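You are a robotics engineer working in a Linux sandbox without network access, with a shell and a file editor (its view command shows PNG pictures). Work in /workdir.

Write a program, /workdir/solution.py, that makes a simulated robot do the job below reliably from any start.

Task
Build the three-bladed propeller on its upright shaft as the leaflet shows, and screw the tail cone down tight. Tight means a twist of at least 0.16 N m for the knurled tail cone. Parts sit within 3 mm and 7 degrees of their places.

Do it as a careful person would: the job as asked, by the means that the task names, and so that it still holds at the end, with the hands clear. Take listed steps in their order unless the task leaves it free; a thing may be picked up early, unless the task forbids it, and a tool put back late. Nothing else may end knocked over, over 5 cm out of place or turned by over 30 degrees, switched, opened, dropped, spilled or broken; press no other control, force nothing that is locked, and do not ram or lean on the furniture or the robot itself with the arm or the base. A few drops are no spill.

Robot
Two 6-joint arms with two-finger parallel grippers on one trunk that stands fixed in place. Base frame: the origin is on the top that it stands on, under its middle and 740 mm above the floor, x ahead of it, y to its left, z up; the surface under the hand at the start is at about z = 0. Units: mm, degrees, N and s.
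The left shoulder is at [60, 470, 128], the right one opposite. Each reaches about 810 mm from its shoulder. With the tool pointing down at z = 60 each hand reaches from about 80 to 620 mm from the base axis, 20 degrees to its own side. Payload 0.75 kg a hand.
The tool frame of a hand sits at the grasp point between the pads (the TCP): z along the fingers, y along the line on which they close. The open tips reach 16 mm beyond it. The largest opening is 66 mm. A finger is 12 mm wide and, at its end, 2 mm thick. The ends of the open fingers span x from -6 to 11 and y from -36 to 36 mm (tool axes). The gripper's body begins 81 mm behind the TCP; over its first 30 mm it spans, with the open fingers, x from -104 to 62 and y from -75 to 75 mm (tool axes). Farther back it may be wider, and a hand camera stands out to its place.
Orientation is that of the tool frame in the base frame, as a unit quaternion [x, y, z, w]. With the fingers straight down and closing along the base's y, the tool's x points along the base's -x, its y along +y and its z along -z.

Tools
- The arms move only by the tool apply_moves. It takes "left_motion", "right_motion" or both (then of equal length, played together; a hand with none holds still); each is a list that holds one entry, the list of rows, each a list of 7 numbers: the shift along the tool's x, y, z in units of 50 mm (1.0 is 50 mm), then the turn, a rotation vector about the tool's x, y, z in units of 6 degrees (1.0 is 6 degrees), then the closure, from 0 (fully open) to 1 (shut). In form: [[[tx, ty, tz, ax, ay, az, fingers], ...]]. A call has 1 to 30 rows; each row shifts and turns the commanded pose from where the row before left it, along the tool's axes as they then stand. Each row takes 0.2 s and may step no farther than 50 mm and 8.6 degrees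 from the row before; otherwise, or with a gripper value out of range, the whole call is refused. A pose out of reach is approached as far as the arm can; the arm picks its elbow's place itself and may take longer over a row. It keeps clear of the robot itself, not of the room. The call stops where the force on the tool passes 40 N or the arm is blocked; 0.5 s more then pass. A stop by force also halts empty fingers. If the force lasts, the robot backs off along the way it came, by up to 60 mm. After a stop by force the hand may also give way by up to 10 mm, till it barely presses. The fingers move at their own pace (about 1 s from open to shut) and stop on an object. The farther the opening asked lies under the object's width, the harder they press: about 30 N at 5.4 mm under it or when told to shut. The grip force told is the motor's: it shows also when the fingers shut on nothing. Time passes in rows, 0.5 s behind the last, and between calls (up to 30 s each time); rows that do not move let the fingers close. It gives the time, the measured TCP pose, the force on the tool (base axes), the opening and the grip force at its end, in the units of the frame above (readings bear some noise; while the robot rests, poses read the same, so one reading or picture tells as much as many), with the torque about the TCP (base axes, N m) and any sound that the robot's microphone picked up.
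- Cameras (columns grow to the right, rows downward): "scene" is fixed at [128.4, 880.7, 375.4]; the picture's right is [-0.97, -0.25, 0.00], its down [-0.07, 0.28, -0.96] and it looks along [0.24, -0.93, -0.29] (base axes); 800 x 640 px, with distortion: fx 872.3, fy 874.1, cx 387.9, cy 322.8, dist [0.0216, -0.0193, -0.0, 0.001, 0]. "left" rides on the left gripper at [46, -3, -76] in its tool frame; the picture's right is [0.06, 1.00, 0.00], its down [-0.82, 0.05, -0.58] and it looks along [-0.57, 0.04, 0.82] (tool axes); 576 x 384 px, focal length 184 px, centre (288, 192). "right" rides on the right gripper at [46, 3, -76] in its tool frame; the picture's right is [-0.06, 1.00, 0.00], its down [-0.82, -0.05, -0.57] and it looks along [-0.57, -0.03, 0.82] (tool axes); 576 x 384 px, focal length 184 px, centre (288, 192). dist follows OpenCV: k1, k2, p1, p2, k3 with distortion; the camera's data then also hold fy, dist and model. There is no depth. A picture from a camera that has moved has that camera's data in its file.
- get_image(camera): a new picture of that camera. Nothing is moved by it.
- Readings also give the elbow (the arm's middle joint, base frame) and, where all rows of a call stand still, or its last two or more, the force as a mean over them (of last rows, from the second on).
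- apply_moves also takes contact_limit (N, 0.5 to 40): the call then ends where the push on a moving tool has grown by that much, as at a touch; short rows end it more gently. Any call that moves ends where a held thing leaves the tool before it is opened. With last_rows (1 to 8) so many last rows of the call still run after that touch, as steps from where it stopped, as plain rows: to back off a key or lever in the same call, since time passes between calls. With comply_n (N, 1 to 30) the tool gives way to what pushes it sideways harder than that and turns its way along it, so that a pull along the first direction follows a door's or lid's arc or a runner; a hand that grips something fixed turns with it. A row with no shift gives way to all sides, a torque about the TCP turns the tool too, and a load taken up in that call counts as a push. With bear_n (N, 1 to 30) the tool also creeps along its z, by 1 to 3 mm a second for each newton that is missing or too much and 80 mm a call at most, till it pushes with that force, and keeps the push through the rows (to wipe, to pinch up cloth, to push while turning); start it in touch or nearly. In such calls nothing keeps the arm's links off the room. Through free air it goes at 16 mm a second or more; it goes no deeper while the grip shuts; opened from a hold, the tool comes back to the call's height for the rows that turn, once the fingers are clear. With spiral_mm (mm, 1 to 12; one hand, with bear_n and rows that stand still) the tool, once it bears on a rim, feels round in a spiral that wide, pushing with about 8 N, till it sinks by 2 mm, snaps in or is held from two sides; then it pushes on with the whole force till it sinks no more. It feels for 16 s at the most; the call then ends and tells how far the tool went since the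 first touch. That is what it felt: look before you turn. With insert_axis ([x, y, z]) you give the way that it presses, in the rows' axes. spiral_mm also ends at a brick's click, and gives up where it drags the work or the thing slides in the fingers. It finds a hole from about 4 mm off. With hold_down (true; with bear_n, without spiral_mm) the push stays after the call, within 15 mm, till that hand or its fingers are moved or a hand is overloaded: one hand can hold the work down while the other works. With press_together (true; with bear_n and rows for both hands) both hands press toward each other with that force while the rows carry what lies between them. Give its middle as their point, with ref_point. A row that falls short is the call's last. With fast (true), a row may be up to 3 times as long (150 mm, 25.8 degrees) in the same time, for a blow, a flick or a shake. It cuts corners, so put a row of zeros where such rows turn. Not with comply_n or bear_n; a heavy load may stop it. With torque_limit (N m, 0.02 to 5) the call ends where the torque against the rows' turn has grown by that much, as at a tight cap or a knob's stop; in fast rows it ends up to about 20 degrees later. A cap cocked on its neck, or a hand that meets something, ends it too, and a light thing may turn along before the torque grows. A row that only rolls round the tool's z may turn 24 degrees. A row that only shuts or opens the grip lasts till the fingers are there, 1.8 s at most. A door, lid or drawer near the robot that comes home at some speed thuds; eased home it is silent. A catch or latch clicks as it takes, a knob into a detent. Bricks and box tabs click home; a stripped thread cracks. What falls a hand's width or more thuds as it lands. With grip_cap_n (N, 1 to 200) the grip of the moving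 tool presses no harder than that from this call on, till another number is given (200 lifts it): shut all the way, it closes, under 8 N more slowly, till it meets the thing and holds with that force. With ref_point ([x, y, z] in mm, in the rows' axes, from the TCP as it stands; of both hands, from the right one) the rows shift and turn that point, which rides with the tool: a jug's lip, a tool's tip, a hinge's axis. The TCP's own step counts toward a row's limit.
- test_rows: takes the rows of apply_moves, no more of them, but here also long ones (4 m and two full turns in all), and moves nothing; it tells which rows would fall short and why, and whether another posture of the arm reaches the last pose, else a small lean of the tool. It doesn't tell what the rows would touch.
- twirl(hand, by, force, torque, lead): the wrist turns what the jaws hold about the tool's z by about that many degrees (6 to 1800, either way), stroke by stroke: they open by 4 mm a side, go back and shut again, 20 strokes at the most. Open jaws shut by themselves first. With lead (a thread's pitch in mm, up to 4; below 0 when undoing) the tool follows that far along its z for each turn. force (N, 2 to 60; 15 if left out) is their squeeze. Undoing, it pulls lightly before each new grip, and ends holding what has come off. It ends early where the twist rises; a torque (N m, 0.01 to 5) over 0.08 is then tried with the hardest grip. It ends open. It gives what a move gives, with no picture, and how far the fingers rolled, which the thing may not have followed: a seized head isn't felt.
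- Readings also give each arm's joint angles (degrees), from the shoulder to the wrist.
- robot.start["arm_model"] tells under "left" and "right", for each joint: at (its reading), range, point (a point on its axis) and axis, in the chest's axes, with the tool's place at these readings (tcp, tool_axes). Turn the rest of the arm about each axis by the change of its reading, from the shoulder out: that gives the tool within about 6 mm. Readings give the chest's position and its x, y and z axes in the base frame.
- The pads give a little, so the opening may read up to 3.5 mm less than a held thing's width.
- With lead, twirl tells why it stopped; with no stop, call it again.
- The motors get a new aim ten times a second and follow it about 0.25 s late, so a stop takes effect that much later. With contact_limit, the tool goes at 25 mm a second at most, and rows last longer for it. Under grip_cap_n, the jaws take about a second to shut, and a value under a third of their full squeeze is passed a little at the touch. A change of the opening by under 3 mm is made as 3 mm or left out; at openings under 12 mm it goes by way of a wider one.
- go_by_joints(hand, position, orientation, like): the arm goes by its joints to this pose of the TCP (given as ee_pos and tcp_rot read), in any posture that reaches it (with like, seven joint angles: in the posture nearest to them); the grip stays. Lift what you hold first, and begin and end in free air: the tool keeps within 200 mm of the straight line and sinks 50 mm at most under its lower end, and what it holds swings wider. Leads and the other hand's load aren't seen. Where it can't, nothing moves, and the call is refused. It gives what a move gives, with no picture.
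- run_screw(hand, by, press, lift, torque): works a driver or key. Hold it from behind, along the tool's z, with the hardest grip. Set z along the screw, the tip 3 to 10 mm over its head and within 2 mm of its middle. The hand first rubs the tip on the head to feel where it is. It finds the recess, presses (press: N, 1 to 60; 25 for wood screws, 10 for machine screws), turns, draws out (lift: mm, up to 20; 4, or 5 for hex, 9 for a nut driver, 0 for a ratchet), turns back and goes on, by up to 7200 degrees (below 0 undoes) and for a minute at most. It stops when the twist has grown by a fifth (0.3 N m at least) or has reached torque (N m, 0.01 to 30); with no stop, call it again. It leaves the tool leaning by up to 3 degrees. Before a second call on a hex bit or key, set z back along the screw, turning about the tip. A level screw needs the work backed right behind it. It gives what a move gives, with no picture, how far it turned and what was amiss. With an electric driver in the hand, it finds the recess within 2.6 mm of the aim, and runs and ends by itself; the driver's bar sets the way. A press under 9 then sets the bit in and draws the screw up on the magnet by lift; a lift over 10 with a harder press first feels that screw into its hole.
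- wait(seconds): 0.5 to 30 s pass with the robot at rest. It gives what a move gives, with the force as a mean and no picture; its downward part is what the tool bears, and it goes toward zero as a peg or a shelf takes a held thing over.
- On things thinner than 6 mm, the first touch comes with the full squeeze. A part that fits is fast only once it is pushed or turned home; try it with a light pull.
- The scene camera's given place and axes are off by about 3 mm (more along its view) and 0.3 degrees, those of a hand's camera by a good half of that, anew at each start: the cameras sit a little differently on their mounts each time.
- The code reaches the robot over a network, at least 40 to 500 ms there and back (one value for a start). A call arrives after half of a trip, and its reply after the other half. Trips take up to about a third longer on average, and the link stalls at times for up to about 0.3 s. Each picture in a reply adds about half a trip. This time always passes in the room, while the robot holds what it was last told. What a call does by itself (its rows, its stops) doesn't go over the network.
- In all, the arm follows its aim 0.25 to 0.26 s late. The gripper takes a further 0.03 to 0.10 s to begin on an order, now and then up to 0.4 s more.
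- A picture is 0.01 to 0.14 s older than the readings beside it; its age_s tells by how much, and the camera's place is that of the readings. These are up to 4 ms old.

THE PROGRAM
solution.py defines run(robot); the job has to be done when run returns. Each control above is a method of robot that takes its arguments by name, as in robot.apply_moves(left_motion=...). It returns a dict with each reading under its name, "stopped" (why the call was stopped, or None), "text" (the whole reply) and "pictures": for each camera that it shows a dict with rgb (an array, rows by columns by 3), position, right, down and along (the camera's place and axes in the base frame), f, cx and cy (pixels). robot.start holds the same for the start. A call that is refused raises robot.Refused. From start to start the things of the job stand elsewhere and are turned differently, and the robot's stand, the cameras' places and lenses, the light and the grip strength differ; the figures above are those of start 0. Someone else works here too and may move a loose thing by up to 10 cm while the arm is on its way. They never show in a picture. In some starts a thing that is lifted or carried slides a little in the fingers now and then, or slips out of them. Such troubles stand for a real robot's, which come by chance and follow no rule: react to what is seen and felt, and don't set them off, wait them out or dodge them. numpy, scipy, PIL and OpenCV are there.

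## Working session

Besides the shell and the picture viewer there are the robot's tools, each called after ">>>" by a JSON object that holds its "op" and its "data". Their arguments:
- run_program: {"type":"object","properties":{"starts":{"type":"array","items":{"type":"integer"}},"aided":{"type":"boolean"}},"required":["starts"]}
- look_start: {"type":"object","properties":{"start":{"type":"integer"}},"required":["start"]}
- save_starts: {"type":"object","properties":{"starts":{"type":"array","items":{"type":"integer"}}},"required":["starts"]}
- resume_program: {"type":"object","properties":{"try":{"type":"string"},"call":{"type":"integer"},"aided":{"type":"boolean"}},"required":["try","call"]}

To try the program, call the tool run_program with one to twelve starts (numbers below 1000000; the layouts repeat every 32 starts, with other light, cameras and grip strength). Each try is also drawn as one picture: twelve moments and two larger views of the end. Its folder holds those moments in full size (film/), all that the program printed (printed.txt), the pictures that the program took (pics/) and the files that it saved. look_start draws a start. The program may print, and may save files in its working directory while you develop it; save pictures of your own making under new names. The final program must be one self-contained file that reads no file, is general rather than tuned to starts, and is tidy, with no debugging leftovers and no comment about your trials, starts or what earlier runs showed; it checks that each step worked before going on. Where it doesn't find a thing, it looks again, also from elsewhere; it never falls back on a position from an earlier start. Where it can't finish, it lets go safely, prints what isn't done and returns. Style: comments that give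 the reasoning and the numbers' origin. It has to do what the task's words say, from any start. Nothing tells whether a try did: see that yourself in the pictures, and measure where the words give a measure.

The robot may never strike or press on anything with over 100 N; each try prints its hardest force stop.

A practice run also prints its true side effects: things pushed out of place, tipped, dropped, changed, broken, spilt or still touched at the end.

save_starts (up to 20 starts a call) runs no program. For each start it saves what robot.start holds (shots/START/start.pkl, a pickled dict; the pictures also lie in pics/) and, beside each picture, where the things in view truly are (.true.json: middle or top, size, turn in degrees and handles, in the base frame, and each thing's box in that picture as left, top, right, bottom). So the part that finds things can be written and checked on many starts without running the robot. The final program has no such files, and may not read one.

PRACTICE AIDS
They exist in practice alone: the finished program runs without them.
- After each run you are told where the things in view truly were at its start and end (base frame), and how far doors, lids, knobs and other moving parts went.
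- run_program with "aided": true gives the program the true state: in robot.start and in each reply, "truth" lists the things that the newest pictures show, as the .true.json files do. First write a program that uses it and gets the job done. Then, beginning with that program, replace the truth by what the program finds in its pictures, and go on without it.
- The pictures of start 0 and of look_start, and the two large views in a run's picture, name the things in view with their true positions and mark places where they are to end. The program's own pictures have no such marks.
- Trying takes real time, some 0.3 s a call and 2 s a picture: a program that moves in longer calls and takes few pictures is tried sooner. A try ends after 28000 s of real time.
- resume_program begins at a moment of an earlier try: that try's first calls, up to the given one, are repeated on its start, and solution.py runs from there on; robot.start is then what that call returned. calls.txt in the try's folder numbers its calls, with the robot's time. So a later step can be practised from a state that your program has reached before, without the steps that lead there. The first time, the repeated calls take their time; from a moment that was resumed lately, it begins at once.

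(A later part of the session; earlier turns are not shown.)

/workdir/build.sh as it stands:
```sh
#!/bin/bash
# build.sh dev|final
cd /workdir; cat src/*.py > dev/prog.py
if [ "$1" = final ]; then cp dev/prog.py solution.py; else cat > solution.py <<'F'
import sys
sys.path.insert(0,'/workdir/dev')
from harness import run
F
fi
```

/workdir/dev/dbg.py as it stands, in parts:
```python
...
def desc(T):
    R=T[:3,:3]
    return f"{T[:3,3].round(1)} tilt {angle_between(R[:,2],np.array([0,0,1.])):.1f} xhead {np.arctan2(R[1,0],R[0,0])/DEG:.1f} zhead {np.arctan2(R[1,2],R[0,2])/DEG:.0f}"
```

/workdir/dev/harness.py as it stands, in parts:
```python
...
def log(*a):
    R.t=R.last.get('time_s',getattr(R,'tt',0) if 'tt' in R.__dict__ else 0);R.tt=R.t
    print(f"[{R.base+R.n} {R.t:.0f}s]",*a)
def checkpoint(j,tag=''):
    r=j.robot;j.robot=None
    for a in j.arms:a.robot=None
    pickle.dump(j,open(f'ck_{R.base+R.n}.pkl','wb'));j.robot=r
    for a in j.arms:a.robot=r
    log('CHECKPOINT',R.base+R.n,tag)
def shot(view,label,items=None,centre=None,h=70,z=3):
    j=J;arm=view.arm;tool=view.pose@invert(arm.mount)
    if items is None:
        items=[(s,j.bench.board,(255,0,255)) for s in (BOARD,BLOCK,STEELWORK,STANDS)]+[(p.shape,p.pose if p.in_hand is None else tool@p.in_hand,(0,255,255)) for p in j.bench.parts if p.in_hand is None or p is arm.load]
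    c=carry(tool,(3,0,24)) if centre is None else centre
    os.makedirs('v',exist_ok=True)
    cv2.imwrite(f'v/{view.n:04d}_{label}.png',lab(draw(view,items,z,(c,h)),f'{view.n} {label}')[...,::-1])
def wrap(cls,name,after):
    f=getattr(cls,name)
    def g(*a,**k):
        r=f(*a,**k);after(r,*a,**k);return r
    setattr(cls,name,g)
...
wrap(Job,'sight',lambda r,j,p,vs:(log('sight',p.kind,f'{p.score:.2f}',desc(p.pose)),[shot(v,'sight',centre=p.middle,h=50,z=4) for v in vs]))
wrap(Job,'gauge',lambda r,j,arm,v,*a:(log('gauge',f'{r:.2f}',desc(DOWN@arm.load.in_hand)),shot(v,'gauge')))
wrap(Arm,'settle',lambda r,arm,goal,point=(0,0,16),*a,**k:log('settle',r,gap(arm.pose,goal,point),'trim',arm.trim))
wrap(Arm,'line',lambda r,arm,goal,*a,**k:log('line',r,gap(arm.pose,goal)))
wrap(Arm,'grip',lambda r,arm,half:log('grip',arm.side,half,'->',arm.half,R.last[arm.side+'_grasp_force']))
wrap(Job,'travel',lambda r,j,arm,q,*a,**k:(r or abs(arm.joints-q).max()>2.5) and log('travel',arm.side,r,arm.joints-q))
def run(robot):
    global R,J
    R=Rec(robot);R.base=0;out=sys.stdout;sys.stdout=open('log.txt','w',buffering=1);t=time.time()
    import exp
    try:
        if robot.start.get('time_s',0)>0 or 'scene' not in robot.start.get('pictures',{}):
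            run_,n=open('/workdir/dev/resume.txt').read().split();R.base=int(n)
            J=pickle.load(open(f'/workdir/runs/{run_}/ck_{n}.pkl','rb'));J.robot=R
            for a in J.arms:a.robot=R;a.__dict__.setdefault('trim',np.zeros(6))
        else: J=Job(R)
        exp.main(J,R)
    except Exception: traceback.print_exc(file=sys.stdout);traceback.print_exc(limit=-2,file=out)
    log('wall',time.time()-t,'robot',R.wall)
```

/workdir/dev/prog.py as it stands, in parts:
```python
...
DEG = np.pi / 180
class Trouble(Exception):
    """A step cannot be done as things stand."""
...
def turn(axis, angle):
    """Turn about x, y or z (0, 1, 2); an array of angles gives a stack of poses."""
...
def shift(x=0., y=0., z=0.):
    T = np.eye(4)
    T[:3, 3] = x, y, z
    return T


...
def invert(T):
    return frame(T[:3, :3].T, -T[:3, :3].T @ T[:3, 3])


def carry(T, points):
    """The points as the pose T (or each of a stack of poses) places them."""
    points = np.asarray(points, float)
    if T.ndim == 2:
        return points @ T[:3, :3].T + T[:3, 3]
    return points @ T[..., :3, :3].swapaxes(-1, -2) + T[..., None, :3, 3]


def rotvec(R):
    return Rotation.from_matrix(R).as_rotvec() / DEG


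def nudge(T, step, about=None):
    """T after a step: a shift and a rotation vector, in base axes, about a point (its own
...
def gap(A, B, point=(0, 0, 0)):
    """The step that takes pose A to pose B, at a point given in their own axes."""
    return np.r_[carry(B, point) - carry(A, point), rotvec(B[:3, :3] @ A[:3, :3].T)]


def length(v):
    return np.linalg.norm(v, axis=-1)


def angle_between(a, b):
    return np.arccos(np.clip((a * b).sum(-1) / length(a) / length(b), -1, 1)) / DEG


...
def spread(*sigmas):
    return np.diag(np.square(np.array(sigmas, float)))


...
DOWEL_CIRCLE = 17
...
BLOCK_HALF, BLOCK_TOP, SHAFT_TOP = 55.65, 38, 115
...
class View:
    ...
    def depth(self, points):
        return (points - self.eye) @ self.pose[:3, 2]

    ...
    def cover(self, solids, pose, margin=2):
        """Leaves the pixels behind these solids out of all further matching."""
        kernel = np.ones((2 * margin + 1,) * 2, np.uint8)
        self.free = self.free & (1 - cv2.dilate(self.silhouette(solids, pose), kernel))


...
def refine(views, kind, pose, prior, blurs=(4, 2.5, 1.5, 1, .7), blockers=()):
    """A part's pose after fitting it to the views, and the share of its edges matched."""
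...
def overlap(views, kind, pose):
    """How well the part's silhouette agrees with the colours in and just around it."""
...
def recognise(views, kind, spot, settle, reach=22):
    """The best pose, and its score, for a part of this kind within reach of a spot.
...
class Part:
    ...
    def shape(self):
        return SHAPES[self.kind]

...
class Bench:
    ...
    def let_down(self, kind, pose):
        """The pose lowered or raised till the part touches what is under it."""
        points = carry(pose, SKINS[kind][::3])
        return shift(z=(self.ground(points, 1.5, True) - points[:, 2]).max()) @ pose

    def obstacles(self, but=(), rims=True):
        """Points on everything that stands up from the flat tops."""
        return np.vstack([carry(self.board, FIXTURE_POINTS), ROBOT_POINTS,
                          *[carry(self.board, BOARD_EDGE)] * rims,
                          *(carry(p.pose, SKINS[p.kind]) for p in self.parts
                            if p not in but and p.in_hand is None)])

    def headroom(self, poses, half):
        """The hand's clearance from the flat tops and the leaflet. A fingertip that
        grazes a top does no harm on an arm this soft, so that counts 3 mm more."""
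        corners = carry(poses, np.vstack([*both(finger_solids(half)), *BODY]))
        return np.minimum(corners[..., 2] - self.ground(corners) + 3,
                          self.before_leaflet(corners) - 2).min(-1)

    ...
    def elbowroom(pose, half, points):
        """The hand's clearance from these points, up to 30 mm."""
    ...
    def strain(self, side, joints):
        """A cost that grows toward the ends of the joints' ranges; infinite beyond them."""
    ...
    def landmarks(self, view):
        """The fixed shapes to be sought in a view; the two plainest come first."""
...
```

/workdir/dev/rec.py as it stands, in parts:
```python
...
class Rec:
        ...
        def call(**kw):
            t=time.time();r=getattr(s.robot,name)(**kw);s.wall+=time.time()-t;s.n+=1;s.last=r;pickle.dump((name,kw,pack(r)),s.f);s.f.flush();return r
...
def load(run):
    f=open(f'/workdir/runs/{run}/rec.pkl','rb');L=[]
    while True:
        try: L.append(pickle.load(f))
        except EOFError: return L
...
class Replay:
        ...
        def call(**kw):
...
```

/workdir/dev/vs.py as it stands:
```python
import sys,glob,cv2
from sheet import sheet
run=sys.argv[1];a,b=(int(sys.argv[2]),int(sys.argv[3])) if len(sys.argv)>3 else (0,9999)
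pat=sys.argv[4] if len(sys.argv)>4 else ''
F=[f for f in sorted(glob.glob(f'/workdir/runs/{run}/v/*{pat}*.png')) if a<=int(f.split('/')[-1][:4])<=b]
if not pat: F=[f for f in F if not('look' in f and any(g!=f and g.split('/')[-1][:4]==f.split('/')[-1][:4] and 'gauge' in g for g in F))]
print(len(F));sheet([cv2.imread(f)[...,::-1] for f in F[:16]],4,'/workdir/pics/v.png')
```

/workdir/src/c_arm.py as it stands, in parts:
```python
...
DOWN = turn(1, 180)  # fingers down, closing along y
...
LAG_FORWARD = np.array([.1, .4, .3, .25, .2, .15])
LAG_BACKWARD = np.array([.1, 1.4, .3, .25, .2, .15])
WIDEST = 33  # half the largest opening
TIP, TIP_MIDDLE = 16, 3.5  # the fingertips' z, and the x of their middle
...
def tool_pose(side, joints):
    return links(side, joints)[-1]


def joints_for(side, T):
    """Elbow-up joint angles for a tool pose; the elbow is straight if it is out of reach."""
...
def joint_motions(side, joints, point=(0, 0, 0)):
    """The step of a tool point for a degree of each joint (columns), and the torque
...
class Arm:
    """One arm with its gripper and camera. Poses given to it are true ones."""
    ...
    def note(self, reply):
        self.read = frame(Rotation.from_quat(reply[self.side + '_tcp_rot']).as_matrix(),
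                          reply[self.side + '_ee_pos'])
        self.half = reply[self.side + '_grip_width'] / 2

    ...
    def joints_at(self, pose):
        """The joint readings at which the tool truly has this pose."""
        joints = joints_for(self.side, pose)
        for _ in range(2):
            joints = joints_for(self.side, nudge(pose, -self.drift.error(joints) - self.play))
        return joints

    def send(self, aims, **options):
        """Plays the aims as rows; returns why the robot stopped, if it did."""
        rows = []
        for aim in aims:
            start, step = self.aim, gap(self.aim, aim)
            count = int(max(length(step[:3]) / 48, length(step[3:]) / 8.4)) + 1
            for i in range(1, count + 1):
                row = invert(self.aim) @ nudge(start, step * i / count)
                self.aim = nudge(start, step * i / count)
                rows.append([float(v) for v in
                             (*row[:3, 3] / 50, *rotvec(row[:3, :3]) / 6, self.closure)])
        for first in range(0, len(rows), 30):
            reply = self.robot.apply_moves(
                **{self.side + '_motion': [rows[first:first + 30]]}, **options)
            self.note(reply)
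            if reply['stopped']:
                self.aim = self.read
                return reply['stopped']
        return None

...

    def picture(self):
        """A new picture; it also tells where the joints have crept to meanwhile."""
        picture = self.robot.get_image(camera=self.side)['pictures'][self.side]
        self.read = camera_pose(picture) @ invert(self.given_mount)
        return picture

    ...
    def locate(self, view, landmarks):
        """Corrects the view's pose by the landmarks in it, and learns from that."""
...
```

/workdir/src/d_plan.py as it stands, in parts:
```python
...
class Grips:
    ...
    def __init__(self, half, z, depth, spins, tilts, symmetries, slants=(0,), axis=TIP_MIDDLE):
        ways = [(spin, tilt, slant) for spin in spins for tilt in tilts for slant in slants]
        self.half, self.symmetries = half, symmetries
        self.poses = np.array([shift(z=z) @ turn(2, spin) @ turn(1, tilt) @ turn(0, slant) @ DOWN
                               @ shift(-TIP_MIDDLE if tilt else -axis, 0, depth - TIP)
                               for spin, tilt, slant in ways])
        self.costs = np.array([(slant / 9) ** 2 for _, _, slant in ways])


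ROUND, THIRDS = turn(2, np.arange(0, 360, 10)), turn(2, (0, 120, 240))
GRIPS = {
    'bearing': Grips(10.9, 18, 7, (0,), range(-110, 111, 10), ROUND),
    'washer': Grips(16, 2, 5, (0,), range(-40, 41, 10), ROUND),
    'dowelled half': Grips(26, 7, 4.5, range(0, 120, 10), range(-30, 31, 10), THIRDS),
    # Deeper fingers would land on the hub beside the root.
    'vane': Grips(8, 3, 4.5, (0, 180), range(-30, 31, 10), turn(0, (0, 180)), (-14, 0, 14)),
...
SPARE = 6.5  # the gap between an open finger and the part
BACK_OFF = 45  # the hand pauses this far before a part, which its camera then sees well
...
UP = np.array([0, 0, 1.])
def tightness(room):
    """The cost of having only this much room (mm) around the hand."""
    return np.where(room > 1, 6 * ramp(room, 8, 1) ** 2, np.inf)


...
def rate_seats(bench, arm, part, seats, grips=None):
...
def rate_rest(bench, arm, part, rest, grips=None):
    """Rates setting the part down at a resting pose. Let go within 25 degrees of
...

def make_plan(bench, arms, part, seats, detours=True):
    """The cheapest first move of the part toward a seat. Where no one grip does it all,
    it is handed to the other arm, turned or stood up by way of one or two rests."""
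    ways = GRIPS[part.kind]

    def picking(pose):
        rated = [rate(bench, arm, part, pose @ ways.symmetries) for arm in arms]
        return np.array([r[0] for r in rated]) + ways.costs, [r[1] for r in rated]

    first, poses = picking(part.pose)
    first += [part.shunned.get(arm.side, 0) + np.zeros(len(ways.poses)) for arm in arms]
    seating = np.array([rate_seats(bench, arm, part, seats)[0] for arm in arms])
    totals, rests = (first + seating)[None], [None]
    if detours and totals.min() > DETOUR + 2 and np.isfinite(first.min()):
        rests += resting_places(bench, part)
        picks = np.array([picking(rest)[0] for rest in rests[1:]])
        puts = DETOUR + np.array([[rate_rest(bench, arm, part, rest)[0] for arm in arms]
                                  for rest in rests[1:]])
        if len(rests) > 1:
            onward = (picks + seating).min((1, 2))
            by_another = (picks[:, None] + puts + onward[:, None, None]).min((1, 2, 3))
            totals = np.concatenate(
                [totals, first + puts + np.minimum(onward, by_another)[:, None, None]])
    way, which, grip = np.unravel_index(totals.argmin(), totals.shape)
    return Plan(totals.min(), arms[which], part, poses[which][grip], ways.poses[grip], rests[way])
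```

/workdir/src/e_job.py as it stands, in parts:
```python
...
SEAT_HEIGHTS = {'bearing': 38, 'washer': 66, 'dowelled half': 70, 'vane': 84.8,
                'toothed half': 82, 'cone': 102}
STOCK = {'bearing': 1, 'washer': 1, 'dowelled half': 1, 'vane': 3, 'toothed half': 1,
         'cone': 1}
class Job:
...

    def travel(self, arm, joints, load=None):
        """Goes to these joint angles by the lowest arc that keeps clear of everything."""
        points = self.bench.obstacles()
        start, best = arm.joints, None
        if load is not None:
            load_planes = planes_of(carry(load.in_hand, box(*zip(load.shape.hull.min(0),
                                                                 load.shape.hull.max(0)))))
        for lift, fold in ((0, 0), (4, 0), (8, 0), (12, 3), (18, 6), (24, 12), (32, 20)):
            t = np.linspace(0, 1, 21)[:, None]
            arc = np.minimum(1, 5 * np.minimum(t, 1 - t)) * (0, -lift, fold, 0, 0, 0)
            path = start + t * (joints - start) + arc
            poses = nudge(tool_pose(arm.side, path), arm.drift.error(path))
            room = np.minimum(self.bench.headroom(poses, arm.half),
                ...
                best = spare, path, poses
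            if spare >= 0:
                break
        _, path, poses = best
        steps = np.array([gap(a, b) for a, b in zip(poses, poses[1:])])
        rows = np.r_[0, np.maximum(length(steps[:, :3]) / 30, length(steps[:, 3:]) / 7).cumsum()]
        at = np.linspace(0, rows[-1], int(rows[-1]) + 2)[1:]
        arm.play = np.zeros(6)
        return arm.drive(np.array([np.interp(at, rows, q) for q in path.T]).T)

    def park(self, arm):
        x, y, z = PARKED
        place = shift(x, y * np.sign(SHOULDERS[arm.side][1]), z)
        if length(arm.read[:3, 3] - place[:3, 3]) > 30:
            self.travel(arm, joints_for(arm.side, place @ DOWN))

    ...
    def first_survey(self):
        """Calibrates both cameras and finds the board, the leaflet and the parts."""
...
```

```bash
cd /workdir
python3 - <<'E'
s=open('src/c_arm.py').read()
old=s[s.index("    def send("):s.index("    def picture(")]
new='''    def call(self, control, **arguments):
        """Runs a control of the robot; returns why it stopped, if it did."""
        reply = getattr(self.robot, control)(**arguments)
        self.note(reply)
        if reply['stopped'] or control != 'apply_moves':
            self.aim = self.read
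        return reply['stopped']

    def send(self, aims):
        """Plays the aims as rows of at most 50 mm and 8.6 degrees, 30 to a call."""
        rows = []
        for aim in aims:
            start, step = self.aim, gap(self.aim, aim)
            count = int(max(length(step[:3]) / 48, length(step[3:]) / 8.4)) + 1
            for i in range(1, count + 1):
                row = invert(self.aim) @ nudge(start, step * i / count)
                self.aim = nudge(start, step * i / count)
                rows.append([float(v) for v in
                             (*row[:3, 3] / 50, *rotvec(row[:3, :3]) / 6, self.closure)])
        for first in range(0, len(rows), 30):
            stopped = self.call('apply_moves', **{self.side + '_motion': [rows[first:first + 30]]})
            if stopped:
                raise Trouble(stopped.split(';')[0])

    def drive(self, path, dwell=2, free=True):
        """Follows joint angles, aiming ahead by the lag; at rest it aims at the end,
        toward which the joints go on creeping. free says that nothing holds the hand back."""
        path = np.array(path)
        way = np.clip(np.diff(np.vstack([self.joints, path]), axis=0) / .2, -1, 1)
        ahead = path + way * np.where(way > 0, LAG_FORWARD, LAG_BACKWARD)
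        self.send(tool_pose(self.side, [*ahead, *[ahead[-1]] * dwell, path[-1]] + self.trim))
        if free:  # the hand's weight pulls each joint a little off its aim
            self.trim = np.clip(self.trim + .5 * (path[-1] - self.joints), -1, 1)

    def line(self, goal, pace=8, free=True):
        """Goes straight to a pose, at pace mm a row."""
        start = self.pose
        step = gap(start, goal)
        count = int(max(length(step[:3]) / pace, length(step[3:]) / 5)) + 1
        shares = np.arange(1, count + 1)[:, None] / count
        self.drive(self.joints_at(nudge(np.array([start] * count), shares * step)), free=free)

    def settle(self, goal, point=(0, 0, TIP), across=.6, height=1.5, rounds=8):
        """Works a tool point onto its place. The big joints slip in steps of 2 mm or so,
        so the light wrist, which turns a third of a degree for a mm, takes up the rest."""
        tolerance = np.array([across, across, height, 1.5, 1.5, .8])
        for _ in range(rounds):
            miss = gap(self.pose, goal, point) / tolerance
            if max(length(miss[:2]), abs(miss[2]), length(miss[3:5]), abs(miss[5])) < 1:
                return True
            motions = joint_motions(self.side, self.joints, point)[0] / tolerance[:, None]
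            effort = np.diag([2, 1.5, 1.5, .2, .2, .1])
            change = np.linalg.solve(motions.T @ motions + effort ** 2, motions.T @ miss)
            self.drive([self.joints + change], dwell=3)
        return False

    def sink(self, degrees):
        """Aims the shoulder alone this much lower. The shaft's top is about level with
        the shoulder, so that goes straight down, and no other joint slips meanwhile."""
        aim = joints_for(self.side, self.aim)
        self.send(tool_pose(self.side, aim + np.outer((.5, 1, 1), (0, degrees, 0, 0, 0, 0))))

    def ease(self):
        """Takes the strain off, so that the hand doesn't spring away when it lets go."""
        self.send([tool_pose(self.side, self.joints + self.trim)])

    def grip(self, half):
        """Sets half the opening; 0 shuts with the full squeeze."""
        closure = float(np.clip(1 - half / WIDEST, 0, 1))
        if closure != self.closure:
            self.closure = closure
            self.send([self.aim] * 3)

'''
s=s.replace(old,new)
open('src/c_arm.py','w').write(s)
s=open('src/e_job.py').read()
s=s.replace("def travel(self, arm, joints, load=None):","def travel(self, arm, joints):").replace("start, best = arm.joints, None\n","start, load, best = arm.joints, arm.load, None\n").replace("        return arm.drive(np.array([np.interp","        arm.drive(np.array([np.interp")
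s=s.replace("    def park(self, arm):","    def go(self, arm, pose):\n        self.travel(arm, arm.joints_at(pose))\n\n    def park(self, arm):")
open('src/e_job.py','w').write(s)
s=open('src/d_plan.py').read()
s=s.replace("def make_plan(bench, arms, part, seats, detours=True):","def make_plan(bench, arms, part, seats, by=None):")
s=s.replace("""    first += [part.shunned.get(arm.side, 0) + np.zeros(len(ways.poses)) for arm in arms]
""","""    first += [[np.inf if by not in (arm, None) else 0] for arm in arms]
""")
s=s.replace("if detours and totals.min()","if totals.min()")
open('src/d_plan.py','w').write(s)
E
cat > src/f_work.py <<'E'
    def look(self, arm):
        """A picture that also corrects the hand's pose."""
        view = arm.view(arm.picture())
        free, tool = view.free, view.pose @ invert(arm.mount)
        for part in self.bench.parts:
            if part.in_hand is None or part is arm.load:
                view.cover(part.shape.solids,
                           part.pose if part.in_hand is None else tool @ part.in_hand, 3)
        view.located = arm.locate(view, self.bench.landmarks(view))
        view.free = free
        return view

    def look_twice(self, arm, pose):
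        """Views from the pose and from beside it, far enough apart to tell depth."""
        asides = np.array([pose @ shift(0, y, -25) for y in (-65, 65)])
        points = self.bench.obstacles()
        room = np.minimum(self.bench.headroom(asides, arm.half),
                          [self.bench.elbowroom(T, arm.half, points) for T in asides])
        costs = self.bench.strain(arm.side, arm.joints_at(asides)) + tightness(room - 8)
        views = []
        for place in [asides[costs.argmin()]] * int(np.isfinite(costs.min())) + [pose]:
            self.go(arm, place)
            views.insert(0, self.look(arm))
        return views

    def sight(self, part, views):
        """Measures anew how a loose part lies."""
        kind = part.kind
        pose, share = refine(views, kind, part.pose, spread(2, 2, 2, 6, 6, 6))
        score, pose = max([(share + .5 * overlap(views, kind, pose), pose),
                           recognise(views, kind, part.middle, self.bench.let_down)],
                          key=lambda result: result[0])
        if score < .55:
            raise Trouble(f'the {kind} is not where it was')
        part.pose, part.score = pose, score

    def gauge(self, arm, view):
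        """Measures how the held part sits in the fingers, where it may slide and pivot."""
        part, pose = arm.load, view.pose
        view.pose = arm.mount
        prior = spread(1, .4, 1, 2, 4, 2)
        best = refine([view], part.kind, part.in_hand, prior)
        if best[1] < max(.5, .85 * part.score):
            pads = np.array([TIP_MIDDLE, 0, TIP - 4])
            best = max([best] + [
                refine([view], part.kind, nudge(part.in_hand, np.array([x, 0, z, 0, pivot, 0]), pads),
                       4 * prior, (2.5, 1.5, 1, .7))
                for x, z in ((0, 0), (0, 5), (-4, 2), (4, 2)) for pivot in (-30, -15, 0, 15, 30)],
                key=lambda result: result[1])
        view.pose = pose
        part.in_hand, part.score = best
        if part.score < .3 or arm.half < GRIPS[part.kind].half - 3:
            raise Trouble(f'the {part.kind} is not in the fingers')

    # -- taking and leaving parts

    def seats(self, kind):
        """The poses in which the next part of this kind may go on the shaft."""
        fitted = [p for p in self.bench.parts if p.fitted]
        heading = next((np.arctan2(*p.pose[1::-1, 0]) / DEG for p in fitted
                        if p.kind == 'dowelled half'), -90)
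        seat = self.bench.board @ shift(z=SEAT_HEIGHTS[kind]) @ turn(2, heading)
        if kind != 'vane':
            return [seat]
        return [s for s in seat @ THIRDS @ shift(DOWEL_CIRCLE)
                if all(length((s - p.pose)[:3, 3]) > 10 for p in fitted if p.kind == kind)]

    def pick(self, plan):
        """Takes a loose part; returns the plan as it stands after a closer look."""
        arm, part, kind = plan.arm, plan.part, plan.part.kind
        for other in self.arms:
            if other is not arm:
                self.park(other)
        arm.grip(WIDEST)
        views = self.look_twice(arm, plan.pose @ plan.grip @ shift(z=-BACK_OFF))
        self.sight(part, views)
        plan = make_plan(self.bench, self.arms, part, self.seats(kind), arm)
        if not np.isfinite(plan.cost):
            raise Trouble(f'no way to take the {kind}')
        part.pose = plan.pose
        arm.grip(GRIPS[kind].half + SPARE)
        self.go(arm, part.pose @ plan.grip @ shift(z=-24))
        for close in (False, True, True):
            views.insert(0, self.look(arm))
            part.pose, share = refine(views, kind, part.pose, spread(1, 1, .5, 2, 2, 2), (2, 1.3, 1, .7))
            if refine(views[:1], kind, part.pose, spread(.5, .5, .5, 1, 1, 1), (1.5, 1, .7))[1] < .6 * share:
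                raise Trouble(f'the {kind} has moved')
            goal = part.pose @ plan.grip
            miss = invert(goal) @ arm.pose @ (0, 0, TIP, 1) - (0, 0, TIP, 1)
            if (abs(miss[:3]) < (1.3, 2, 1.3)).all():
                break
            if not close:
                arm.line(goal @ shift(z=-1.5), 5)
            arm.settle(goal, across=1, height=1, rounds=5)
        held = invert(arm.pose) @ part.pose
        arm.grip(0)
        if abs(arm.half - GRIPS[kind].half) > 2.5:
            raise Trouble(f'the fingers missed the {kind}')
        part.in_hand, part.score, arm.load = shift(y=-held[1, 3] + plan.grip_y) @ held, 1, part
        arm.line(shift(z=30) @ arm.pose, 6)
        self.gauge(arm, self.look(arm))
        return plan

    def let_go(self, arm, spare=SPARE):
        part = arm.load
        arm.ease()
        part.pose = arm.pose @ part.in_hand
        arm.grip(GRIPS[part.kind].half + spare)
        part.in_hand = arm.load = None

    def set_down(self, arm, rest):
        """Lowers the held part till it touches, and leaves it there."""
        part = arm.load
        for rise in (35, 0):
            costs, places = rate_rest(self.bench, arm, part, rest, invert(part.in_hand)[None])
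            if not np.isfinite(costs[0]):
                raise Trouble(f'no way to set the {part.kind} down')
            goal = self.bench.let_down(part.kind, places[0]) @ invert(part.in_hand)
            if rise:
                self.go(arm, shift(z=rise) @ goal)
                self.gauge(arm, self.look(arm))
        arm.line(shift(z=4) @ goal, 6)
        arm.line(shift(z=-2) @ goal, 2, free=False)
        self.let_go(arm)
        arm.grip(WIDEST)
        arm.line(arm.pose @ shift(z=-BACK_OFF))
        part.pose = shift(*(part.middle - carry(rest, part.shape.middle)) * (1, 1, 0)) @ rest

    # -- assembling

    def choose_seat(self, arm):
        part = arm.load
        costs, places = rate_seats(self.bench, arm, part, self.seats(part.kind),
                                   invert(part.in_hand)[None])
        if not np.isfinite(costs[0]):
            raise Trouble(f'the {part.kind} sits too much askew in the fingers')
        return places[0]

    def line_up(self, arm, seat, height):
        """Holds the part this high over its seat."""
        part = arm.load
        mouth = (0, 0, MOUTHS.get(part.kind, 0))
        for _ in range(4):
            settled = arm.settle(shift(z=height) @ seat @ invert(part.in_hand),
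                                 carry(part.in_hand, mouth), height=2)
            self.gauge(arm, self.look(arm))
            miss = gap(arm.pose @ part.in_hand, seat, mouth)
            if length(miss[:2]) < .8 and length(miss[3:5]) < 2.5:
                return

    def above(self, arm, seat):
        """How high the held part's bore is over where it belongs."""
        mouth = (0, 0, MOUTHS.get(arm.load.kind, 0))
        return gap(seat, arm.pose @ arm.load.in_hand, mouth)[2]

    def start_on(self, arm):
        """Gets the held part's bore over the end of the shaft or dowel; returns its seat."""
        part = arm.load
        seat = self.choose_seat(arm)
        entry = (DOWEL_TOP if part.kind == 'vane' else SHAFT_TOP) - seat[2, 3] - MOUTHS.get(part.kind, 0)
        self.go(arm, shift(z=SHAFT_TOP + 20 - seat[2, 3]) @ seat @ invert(part.in_hand))
        self.gauge(arm, self.look(arm))
        for attempt in range(4):
            seat = self.choose_seat(arm)
            arm.line(shift(z=entry + 8) @ seat @ invert(part.in_hand), 5)
            self.line_up(arm, seat, entry + 5.5)
            for _ in range(5):
                arm.sink(.5)
                if self.above(arm, seat) < entry - 4:
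                    return seat
            arm.ease()
            arm.line(shift(z=10) @ arm.pose, 4)
        raise Trouble(f'the {part.kind} does not go on')

    def mount(self, arm):
        part = arm.load
        seat = self.start_on(arm)
        for _ in range(3):
            arm.line(shift(z=-3) @ seat @ invert(part.in_hand), 4, free=False)
            if self.above(arm, seat) < 1.5:
                break
        self.gauge(arm, self.look(arm))
        self.let_go(arm, 3.5 if part.kind == 'toothed half' else SPARE)
        arm.line(shift(z=SHAFT_TOP + 25 - arm.pose[2, 3]) @ arm.pose, 6)
        arm.grip(WIDEST)
        part.fitted, part.pose = True, seat
        self.check_stack(arm)

    def check_stack(self, arm):
        views = self.look_twice(arm, arm.pose)
        stack = [p for p in self.bench.parts if p.fitted]
        for part in stack:
            others = [(p.shape, p.pose) for p in stack if p is not part]
            pose, part.score = refine(views, part.kind, part.pose, spread(.5, .5, 2, 2, 2, 5), blockers=others)
            part.pose = pose
        return views

    def advance(self, kind):
        seats = self.seats(kind)
        plan = min((make_plan(self.bench, self.arms, p, seats) for p in self.bench.parts
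                    if p.kind == kind and not p.fitted), key=lambda plan: plan.cost)
        if not np.isfinite(plan.cost):
            raise Trouble(f'no way to take the {kind}')
        plan = self.pick(plan)
        if plan.rest is None:
            self.mount(plan.arm)
        else:
            self.set_down(plan.arm, plan.rest)


E
python3 - <<'E'
s=open('/workdir/src/f_work.py').read()
s=s.replace("shift(y=-held[1, 3] + plan.grip_y) @ held, 1, part","shift(y=-carry(held, GRIPS[kind].point)[1]) @ held, 1, part")
open('/workdir/src/f_work.py','w').write(s)
s=open('/workdir/src/d_plan.py').read()
s=s.replace("self.half, self.symmetries = half, symmetries","self.half, self.point, self.symmetries = half, (0, 0, z), symmetries")
open('/workdir/src/d_plan.py','w').write(s)
s=open('/workdir/src/e_job.py').read()
s=s.replace("STOCK = {","MOUTHS = {'vane': -6.8, 'toothed half': 10}  # where a bore begins, if not at the origin\nDOWEL_TOP = 89.4\nSTOCK = {")
open('/workdir/src/e_job.py','w').write(s)
s=open('/workdir/dev/harness.py').read()
s=s.replace("wrap(Job,'gauge',lambda r,j,arm,v,*a:(log('gauge',f'{r:.2f}',desc(DOWN@arm.load.in_hand)),shot(v,'gauge')))","""wrap(Job,'gauge',lambda r,j,arm,v,*a:(log('gauge',f'{arm.load.score:.2f}',arm.load.in_hand[:3,3].round(1),rotvec((arm.load.in_hand@invert(getattr(arm.load,'first',arm.load.in_hand)))[:3,:3]).round(1)),shot(v,'gauge'),arm.load.__dict__.setdefault('first',arm.load.in_hand)))
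wrap(Job,'let_go',lambda r,j,*a:[p.__dict__.pop('first',0) for p in j.bench.parts])
wrap(Job,'above',lambda r,j,arm,seat:log('above',gap(seat,arm.pose@arm.load.in_hand,(0,0,MOUTHS.get(arm.load.kind,0))).round(1)))
wrap(Job,'check_stack',lambda vs,j,arm:([log('stack',p.kind,f'{p.score:.2f}',desc(invert(j.bench.board)@p.pose)) for p in j.bench.parts if p.fitted],[shot(v,'stack',centre=j.bench.board[:3,3]+(0,0,80),h=70) for v in vs]))
def before(cls,name,fn):
    f=getattr(cls,name)
    def g(*a,**k): fn(*a,**k);return f(*a,**k)
    setattr(cls,name,g)
def pdesc(p):
    T=p.pose@p.grip;return f"{p.part.kind} {p.arm.side} cost {p.cost:.1f} at {p.pose[:3,3].round()} lean {angle_between(T[:3,2],-UP):.0f} grip {angle_between(p.grip[:3,2],-UP):.0f} rest {None if p.rest is None else desc(p.rest)}"
before(Job,'pick',lambda j,p:log('=== PLAN',pdesc(p)))
wrap(Job,'pick',lambda p,j,_:log('picked',pdesc(p)))
before(Job,'advance',lambda j,k:checkpoint(j,k))
before(Job,'mount',lambda j,a:checkpoint(j,'mount'))""")
s=s.replace("wrap(Arm,'line',lambda r,arm,goal,*a,**k:log('line',r,gap(arm.pose,goal)))\n","")
s=s.replace("log('settle',r,gap(arm.pose,goal,point),'trim',arm.trim)","r or log('settle',r,gap(arm.pose,goal,point).round(1))")
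s=s.replace("lambda r,arm,half:log('grip'","lambda r,arm,half:half==0 and log('grip'")
s=s.replace("if robot.start.get('time_s',0)>0 or 'scene' not in robot.start.get('pictures',{}):","if 'scene' not in robot.start.get('pictures',{}):")
open('/workdir/dev/harness.py','w').write(s)
E
cat > dev/exp.py <<'E'
from harness import *
def main(j,R):
    if not j.bench.parts: j.first_survey();j.arms[0].send([j.arms[0].aim])
    for kind in ('bearing','washer','dowelled half','vane','toothed half'):
        for _ in range(8):
            if all(p.fitted for p in j.bench.parts if p.kind==kind): break
            j.advance(kind)
    checkpoint(j,'cone')
E
./build.sh dev; python3 -c "
import sys;sys.path.insert(0,'dev');import exp"
```

```text
(no output)
```

>>> {"op": "run_program", "data": {"starts": [0,3,10]}}

```text
start 0: the program ran to its end; ended at 68 s after 34 calls; force stops 0; side effects: none; picture: runs/012_start0/film.png
truly, at the start (base frame, mm): flanged stern bearing middle [229.0, 179.0, 26.0], turned 163.0 degrees; red thrust washer middle [270.0, 280.0, 22.0], turned -90.0 degrees; dowelled hub half middle [429.0, 113.0, 23.0], turned 1.0 degrees; propeller vane middle [163.0, -8.0, 6.0], turned -92.0 degrees; propeller vane middle [345.0, -100.0, 18.0], turned -172.0 degrees; propeller vane middle [463.0, -75.0, 17.0], turned 67.0 degrees; toothed hub half middle [360.0, 290.0, 22.0], turned -90.0 degrees; knurled tail cone middle [460.0, 302.0, 26.0], turned 39.0 degrees; blue shaft block middle [320.0, 75.0, 64.0], turned -90.0 degrees; propeller board middle [345.0, 75.0, 18.0], turned -90.0 degrees; propeller leaflet middle [620.0, 134.0, 133.0], turned -92.0 degrees; yellow duster middle [329.0, 556.0, 13.0], its own corners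 [[216.0, 480.0, 1.0], [433.0, 486.0, 1.0], [429.0, 641.0, 1.0], [228.0, 640.0, 1.0]], 40% lying open
truly, at the end (base frame, mm): flanged stern bearing middle [290.0, 200.0, 26.0], turned 167.0 degrees; red thrust washer middle [270.0, 280.0, 22.0], turned -90.0 degrees; dowelled hub half middle [429.0, 113.0, 23.0], turned 1.0 degrees; propeller vane middle [163.0, -8.0, 6.0], turned -92.0 degrees; propeller vane middle [345.0, -100.0, 18.0], turned -172.0 degrees; propeller vane middle [463.0, -75.0, 17.0], turned 67.0 degrees; toothed hub half middle [360.0, 290.0, 22.0], turned -90.0 degrees; knurled tail cone middle [460.0, 302.0, 26.0], turned 39.0 degrees; blue shaft block middle [320.0, 75.0, 64.0], turned -90.0 degrees; propeller board middle [345.0, 75.0, 18.0], turned -90.0 degrees; propeller leaflet middle [620.0, 134.0, 133.0], turned -92.0 degrees
Traceback (most recent call last):
  File "/workdir/dev/harness.py", line 25, in g
    r=f(*a,**k);after(r,*a,**k);return r
  File "/workdir/dev/prog.py", line 1325, in sight
    raise Trouble(f'the {kind} is not where it was')
prog.Trouble: the bearing is not where it was

start 3: the program ran to its end; ended at 567 s after 343 calls; force stops 0; side effects: none; picture: runs/012_start3/film.png
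truly, at the start (base frame, mm): flanged stern bearing middle [326.0, -78.0, 26.0], turned -89.0 degrees; red thrust washer middle [270.0, 230.0, 22.0], turned -90.0 degrees; dowelled hub half middle [360.0, 155.0, 29.0], turned -90.0 degrees; propeller vane middle [207.0, -173.0, 13.0], turned 167.0 degrees; propeller vane middle [308.0, -195.0, 18.0], turned 115.0 degrees; propeller vane middle [473.0, -35.0, 13.0], turned 29.0 degrees; toothed hub half middle [432.0, 214.0, 22.0], turned 178.0 degrees; knurled tail cone middle [434.0, 87.0, 26.0], turned -134.0 degrees; blue shaft block middle [320.0, 25.0, 64.0], turned -90.0 degrees; propeller board middle [345.0, 25.0, 18.0], turned -90.0 degrees; propeller leaflet middle [629.0, 37.0, 133.0], turned -91.0 degrees; yellow duster middle [328.0, 506.0, 13.0], its own corners [[216.0, 430.0, 1.0], [433.0, 436.0, 1.0], [429.0, 591.0, 1.0], [228.0, 590.0, 1.0]], 40% lying open
truly, at the end (base frame, mm): flanged stern bearing middle [321.0, 25.0, 52.0], turned 70.0 degrees; dowelled hub half middle [320.0, 24.0, 81.0], turned 140.0 degrees; propeller vane middle [284.0, 54.0, 85.0], turned 142.0 degrees; propeller vane middle [364.0, 41.0, 85.0], turned 22.0 degrees; propeller vane middle [312.0, -22.0, 85.0], turned -100.0 degrees; toothed hub half middle [321.0, 24.0, 102.0], turned 170.0 degrees; knurled tail cone middle [434.0, 86.0, 26.0], turned -134.0 degrees; blue shaft block middle [320.0, 25.0, 64.0], turned -90.0 degrees; propeller board middle [345.0, 25.0, 18.0], turned -90.0 degrees; propeller leaflet middle [629.0, 37.0, 133.0], turned -91.0 degrees

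start 10: the program ran to its end; ended at 62 s after 33 calls; force stops 0; side effects: none; picture: runs/012_start10/film.png
truly, at the start (base frame, mm): flanged stern bearing middle [311.0, 337.0, 26.0], turned -41.0 degrees; red thrust washer middle [270.0, 280.0, 22.0], turned -90.0 degrees; dowelled hub half middle [481.0, 146.0, 19.0], turned 104.0 degrees; propeller vane middle [207.0, -92.0, 12.0], turned 60.0 degrees; propeller vane middle [321.0, -97.0, 21.0], turned 19.0 degrees; propeller vane middle [464.0, 37.0, 17.0], turned 52.0 degrees; toothed hub half middle [438.0, 305.0, 22.0], turned -45.0 degrees; knurled tail cone middle [346.0, 272.0, 26.0], turned 159.0 degrees; yellow duster middle [329.0, 556.0, 13.0], its own corners [[216.0, 480.0, 1.0], [433.0, 486.0, 1.0], [429.0, 641.0, 1.0], [228.0, 640.0, 1.0]], 40% lying open; blue shaft block middle [320.0, 75.0, 64.0], turned -90.0 degrees; propeller leaflet middle [626.0, 93.0, 133.0], turned -89.0 degrees
truly, at the end (base frame, mm): flanged stern bearing middle [351.0, 312.0, 26.0], turned -43.0 degrees; red thrust washer middle [270.0, 280.0, 22.0], turned -90.0 degrees; dowelled hub half middle [481.0, 146.0, 19.0], turned 104.0 degrees; propeller vane middle [207.0, -92.0, 12.0], turned 60.0 degrees; propeller vane middle [321.0, -97.0, 21.0], turned 19.0 degrees; propeller vane middle [464.0, 37.0, 17.0], turned 52.0 degrees; toothed hub half middle [438.0, 305.0, 22.0], turned -45.0 degrees; knurled tail cone middle [346.0, 272.0, 26.0], turned 159.0 degrees; blue shaft block middle [320.0, 75.0, 64.0], turned -90.0 degrees; propeller board middle [345.0, 75.0, 18.0], turned -90.0 degrees; propeller leaflet middle [626.0, 93.0, 133.0], turned -89.0 degrees
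Traceback (most recent call last):
  File "/workdir/dev/harness.py", line 25, in g
    r=f(*a,**k);after(r,*a,**k);return r
  File "/workdir/dev/prog.py", line 1325, in sight
    raise Trouble(f'the {kind} is not where it was')
prog.Trouble: the bearing is not where it was
```

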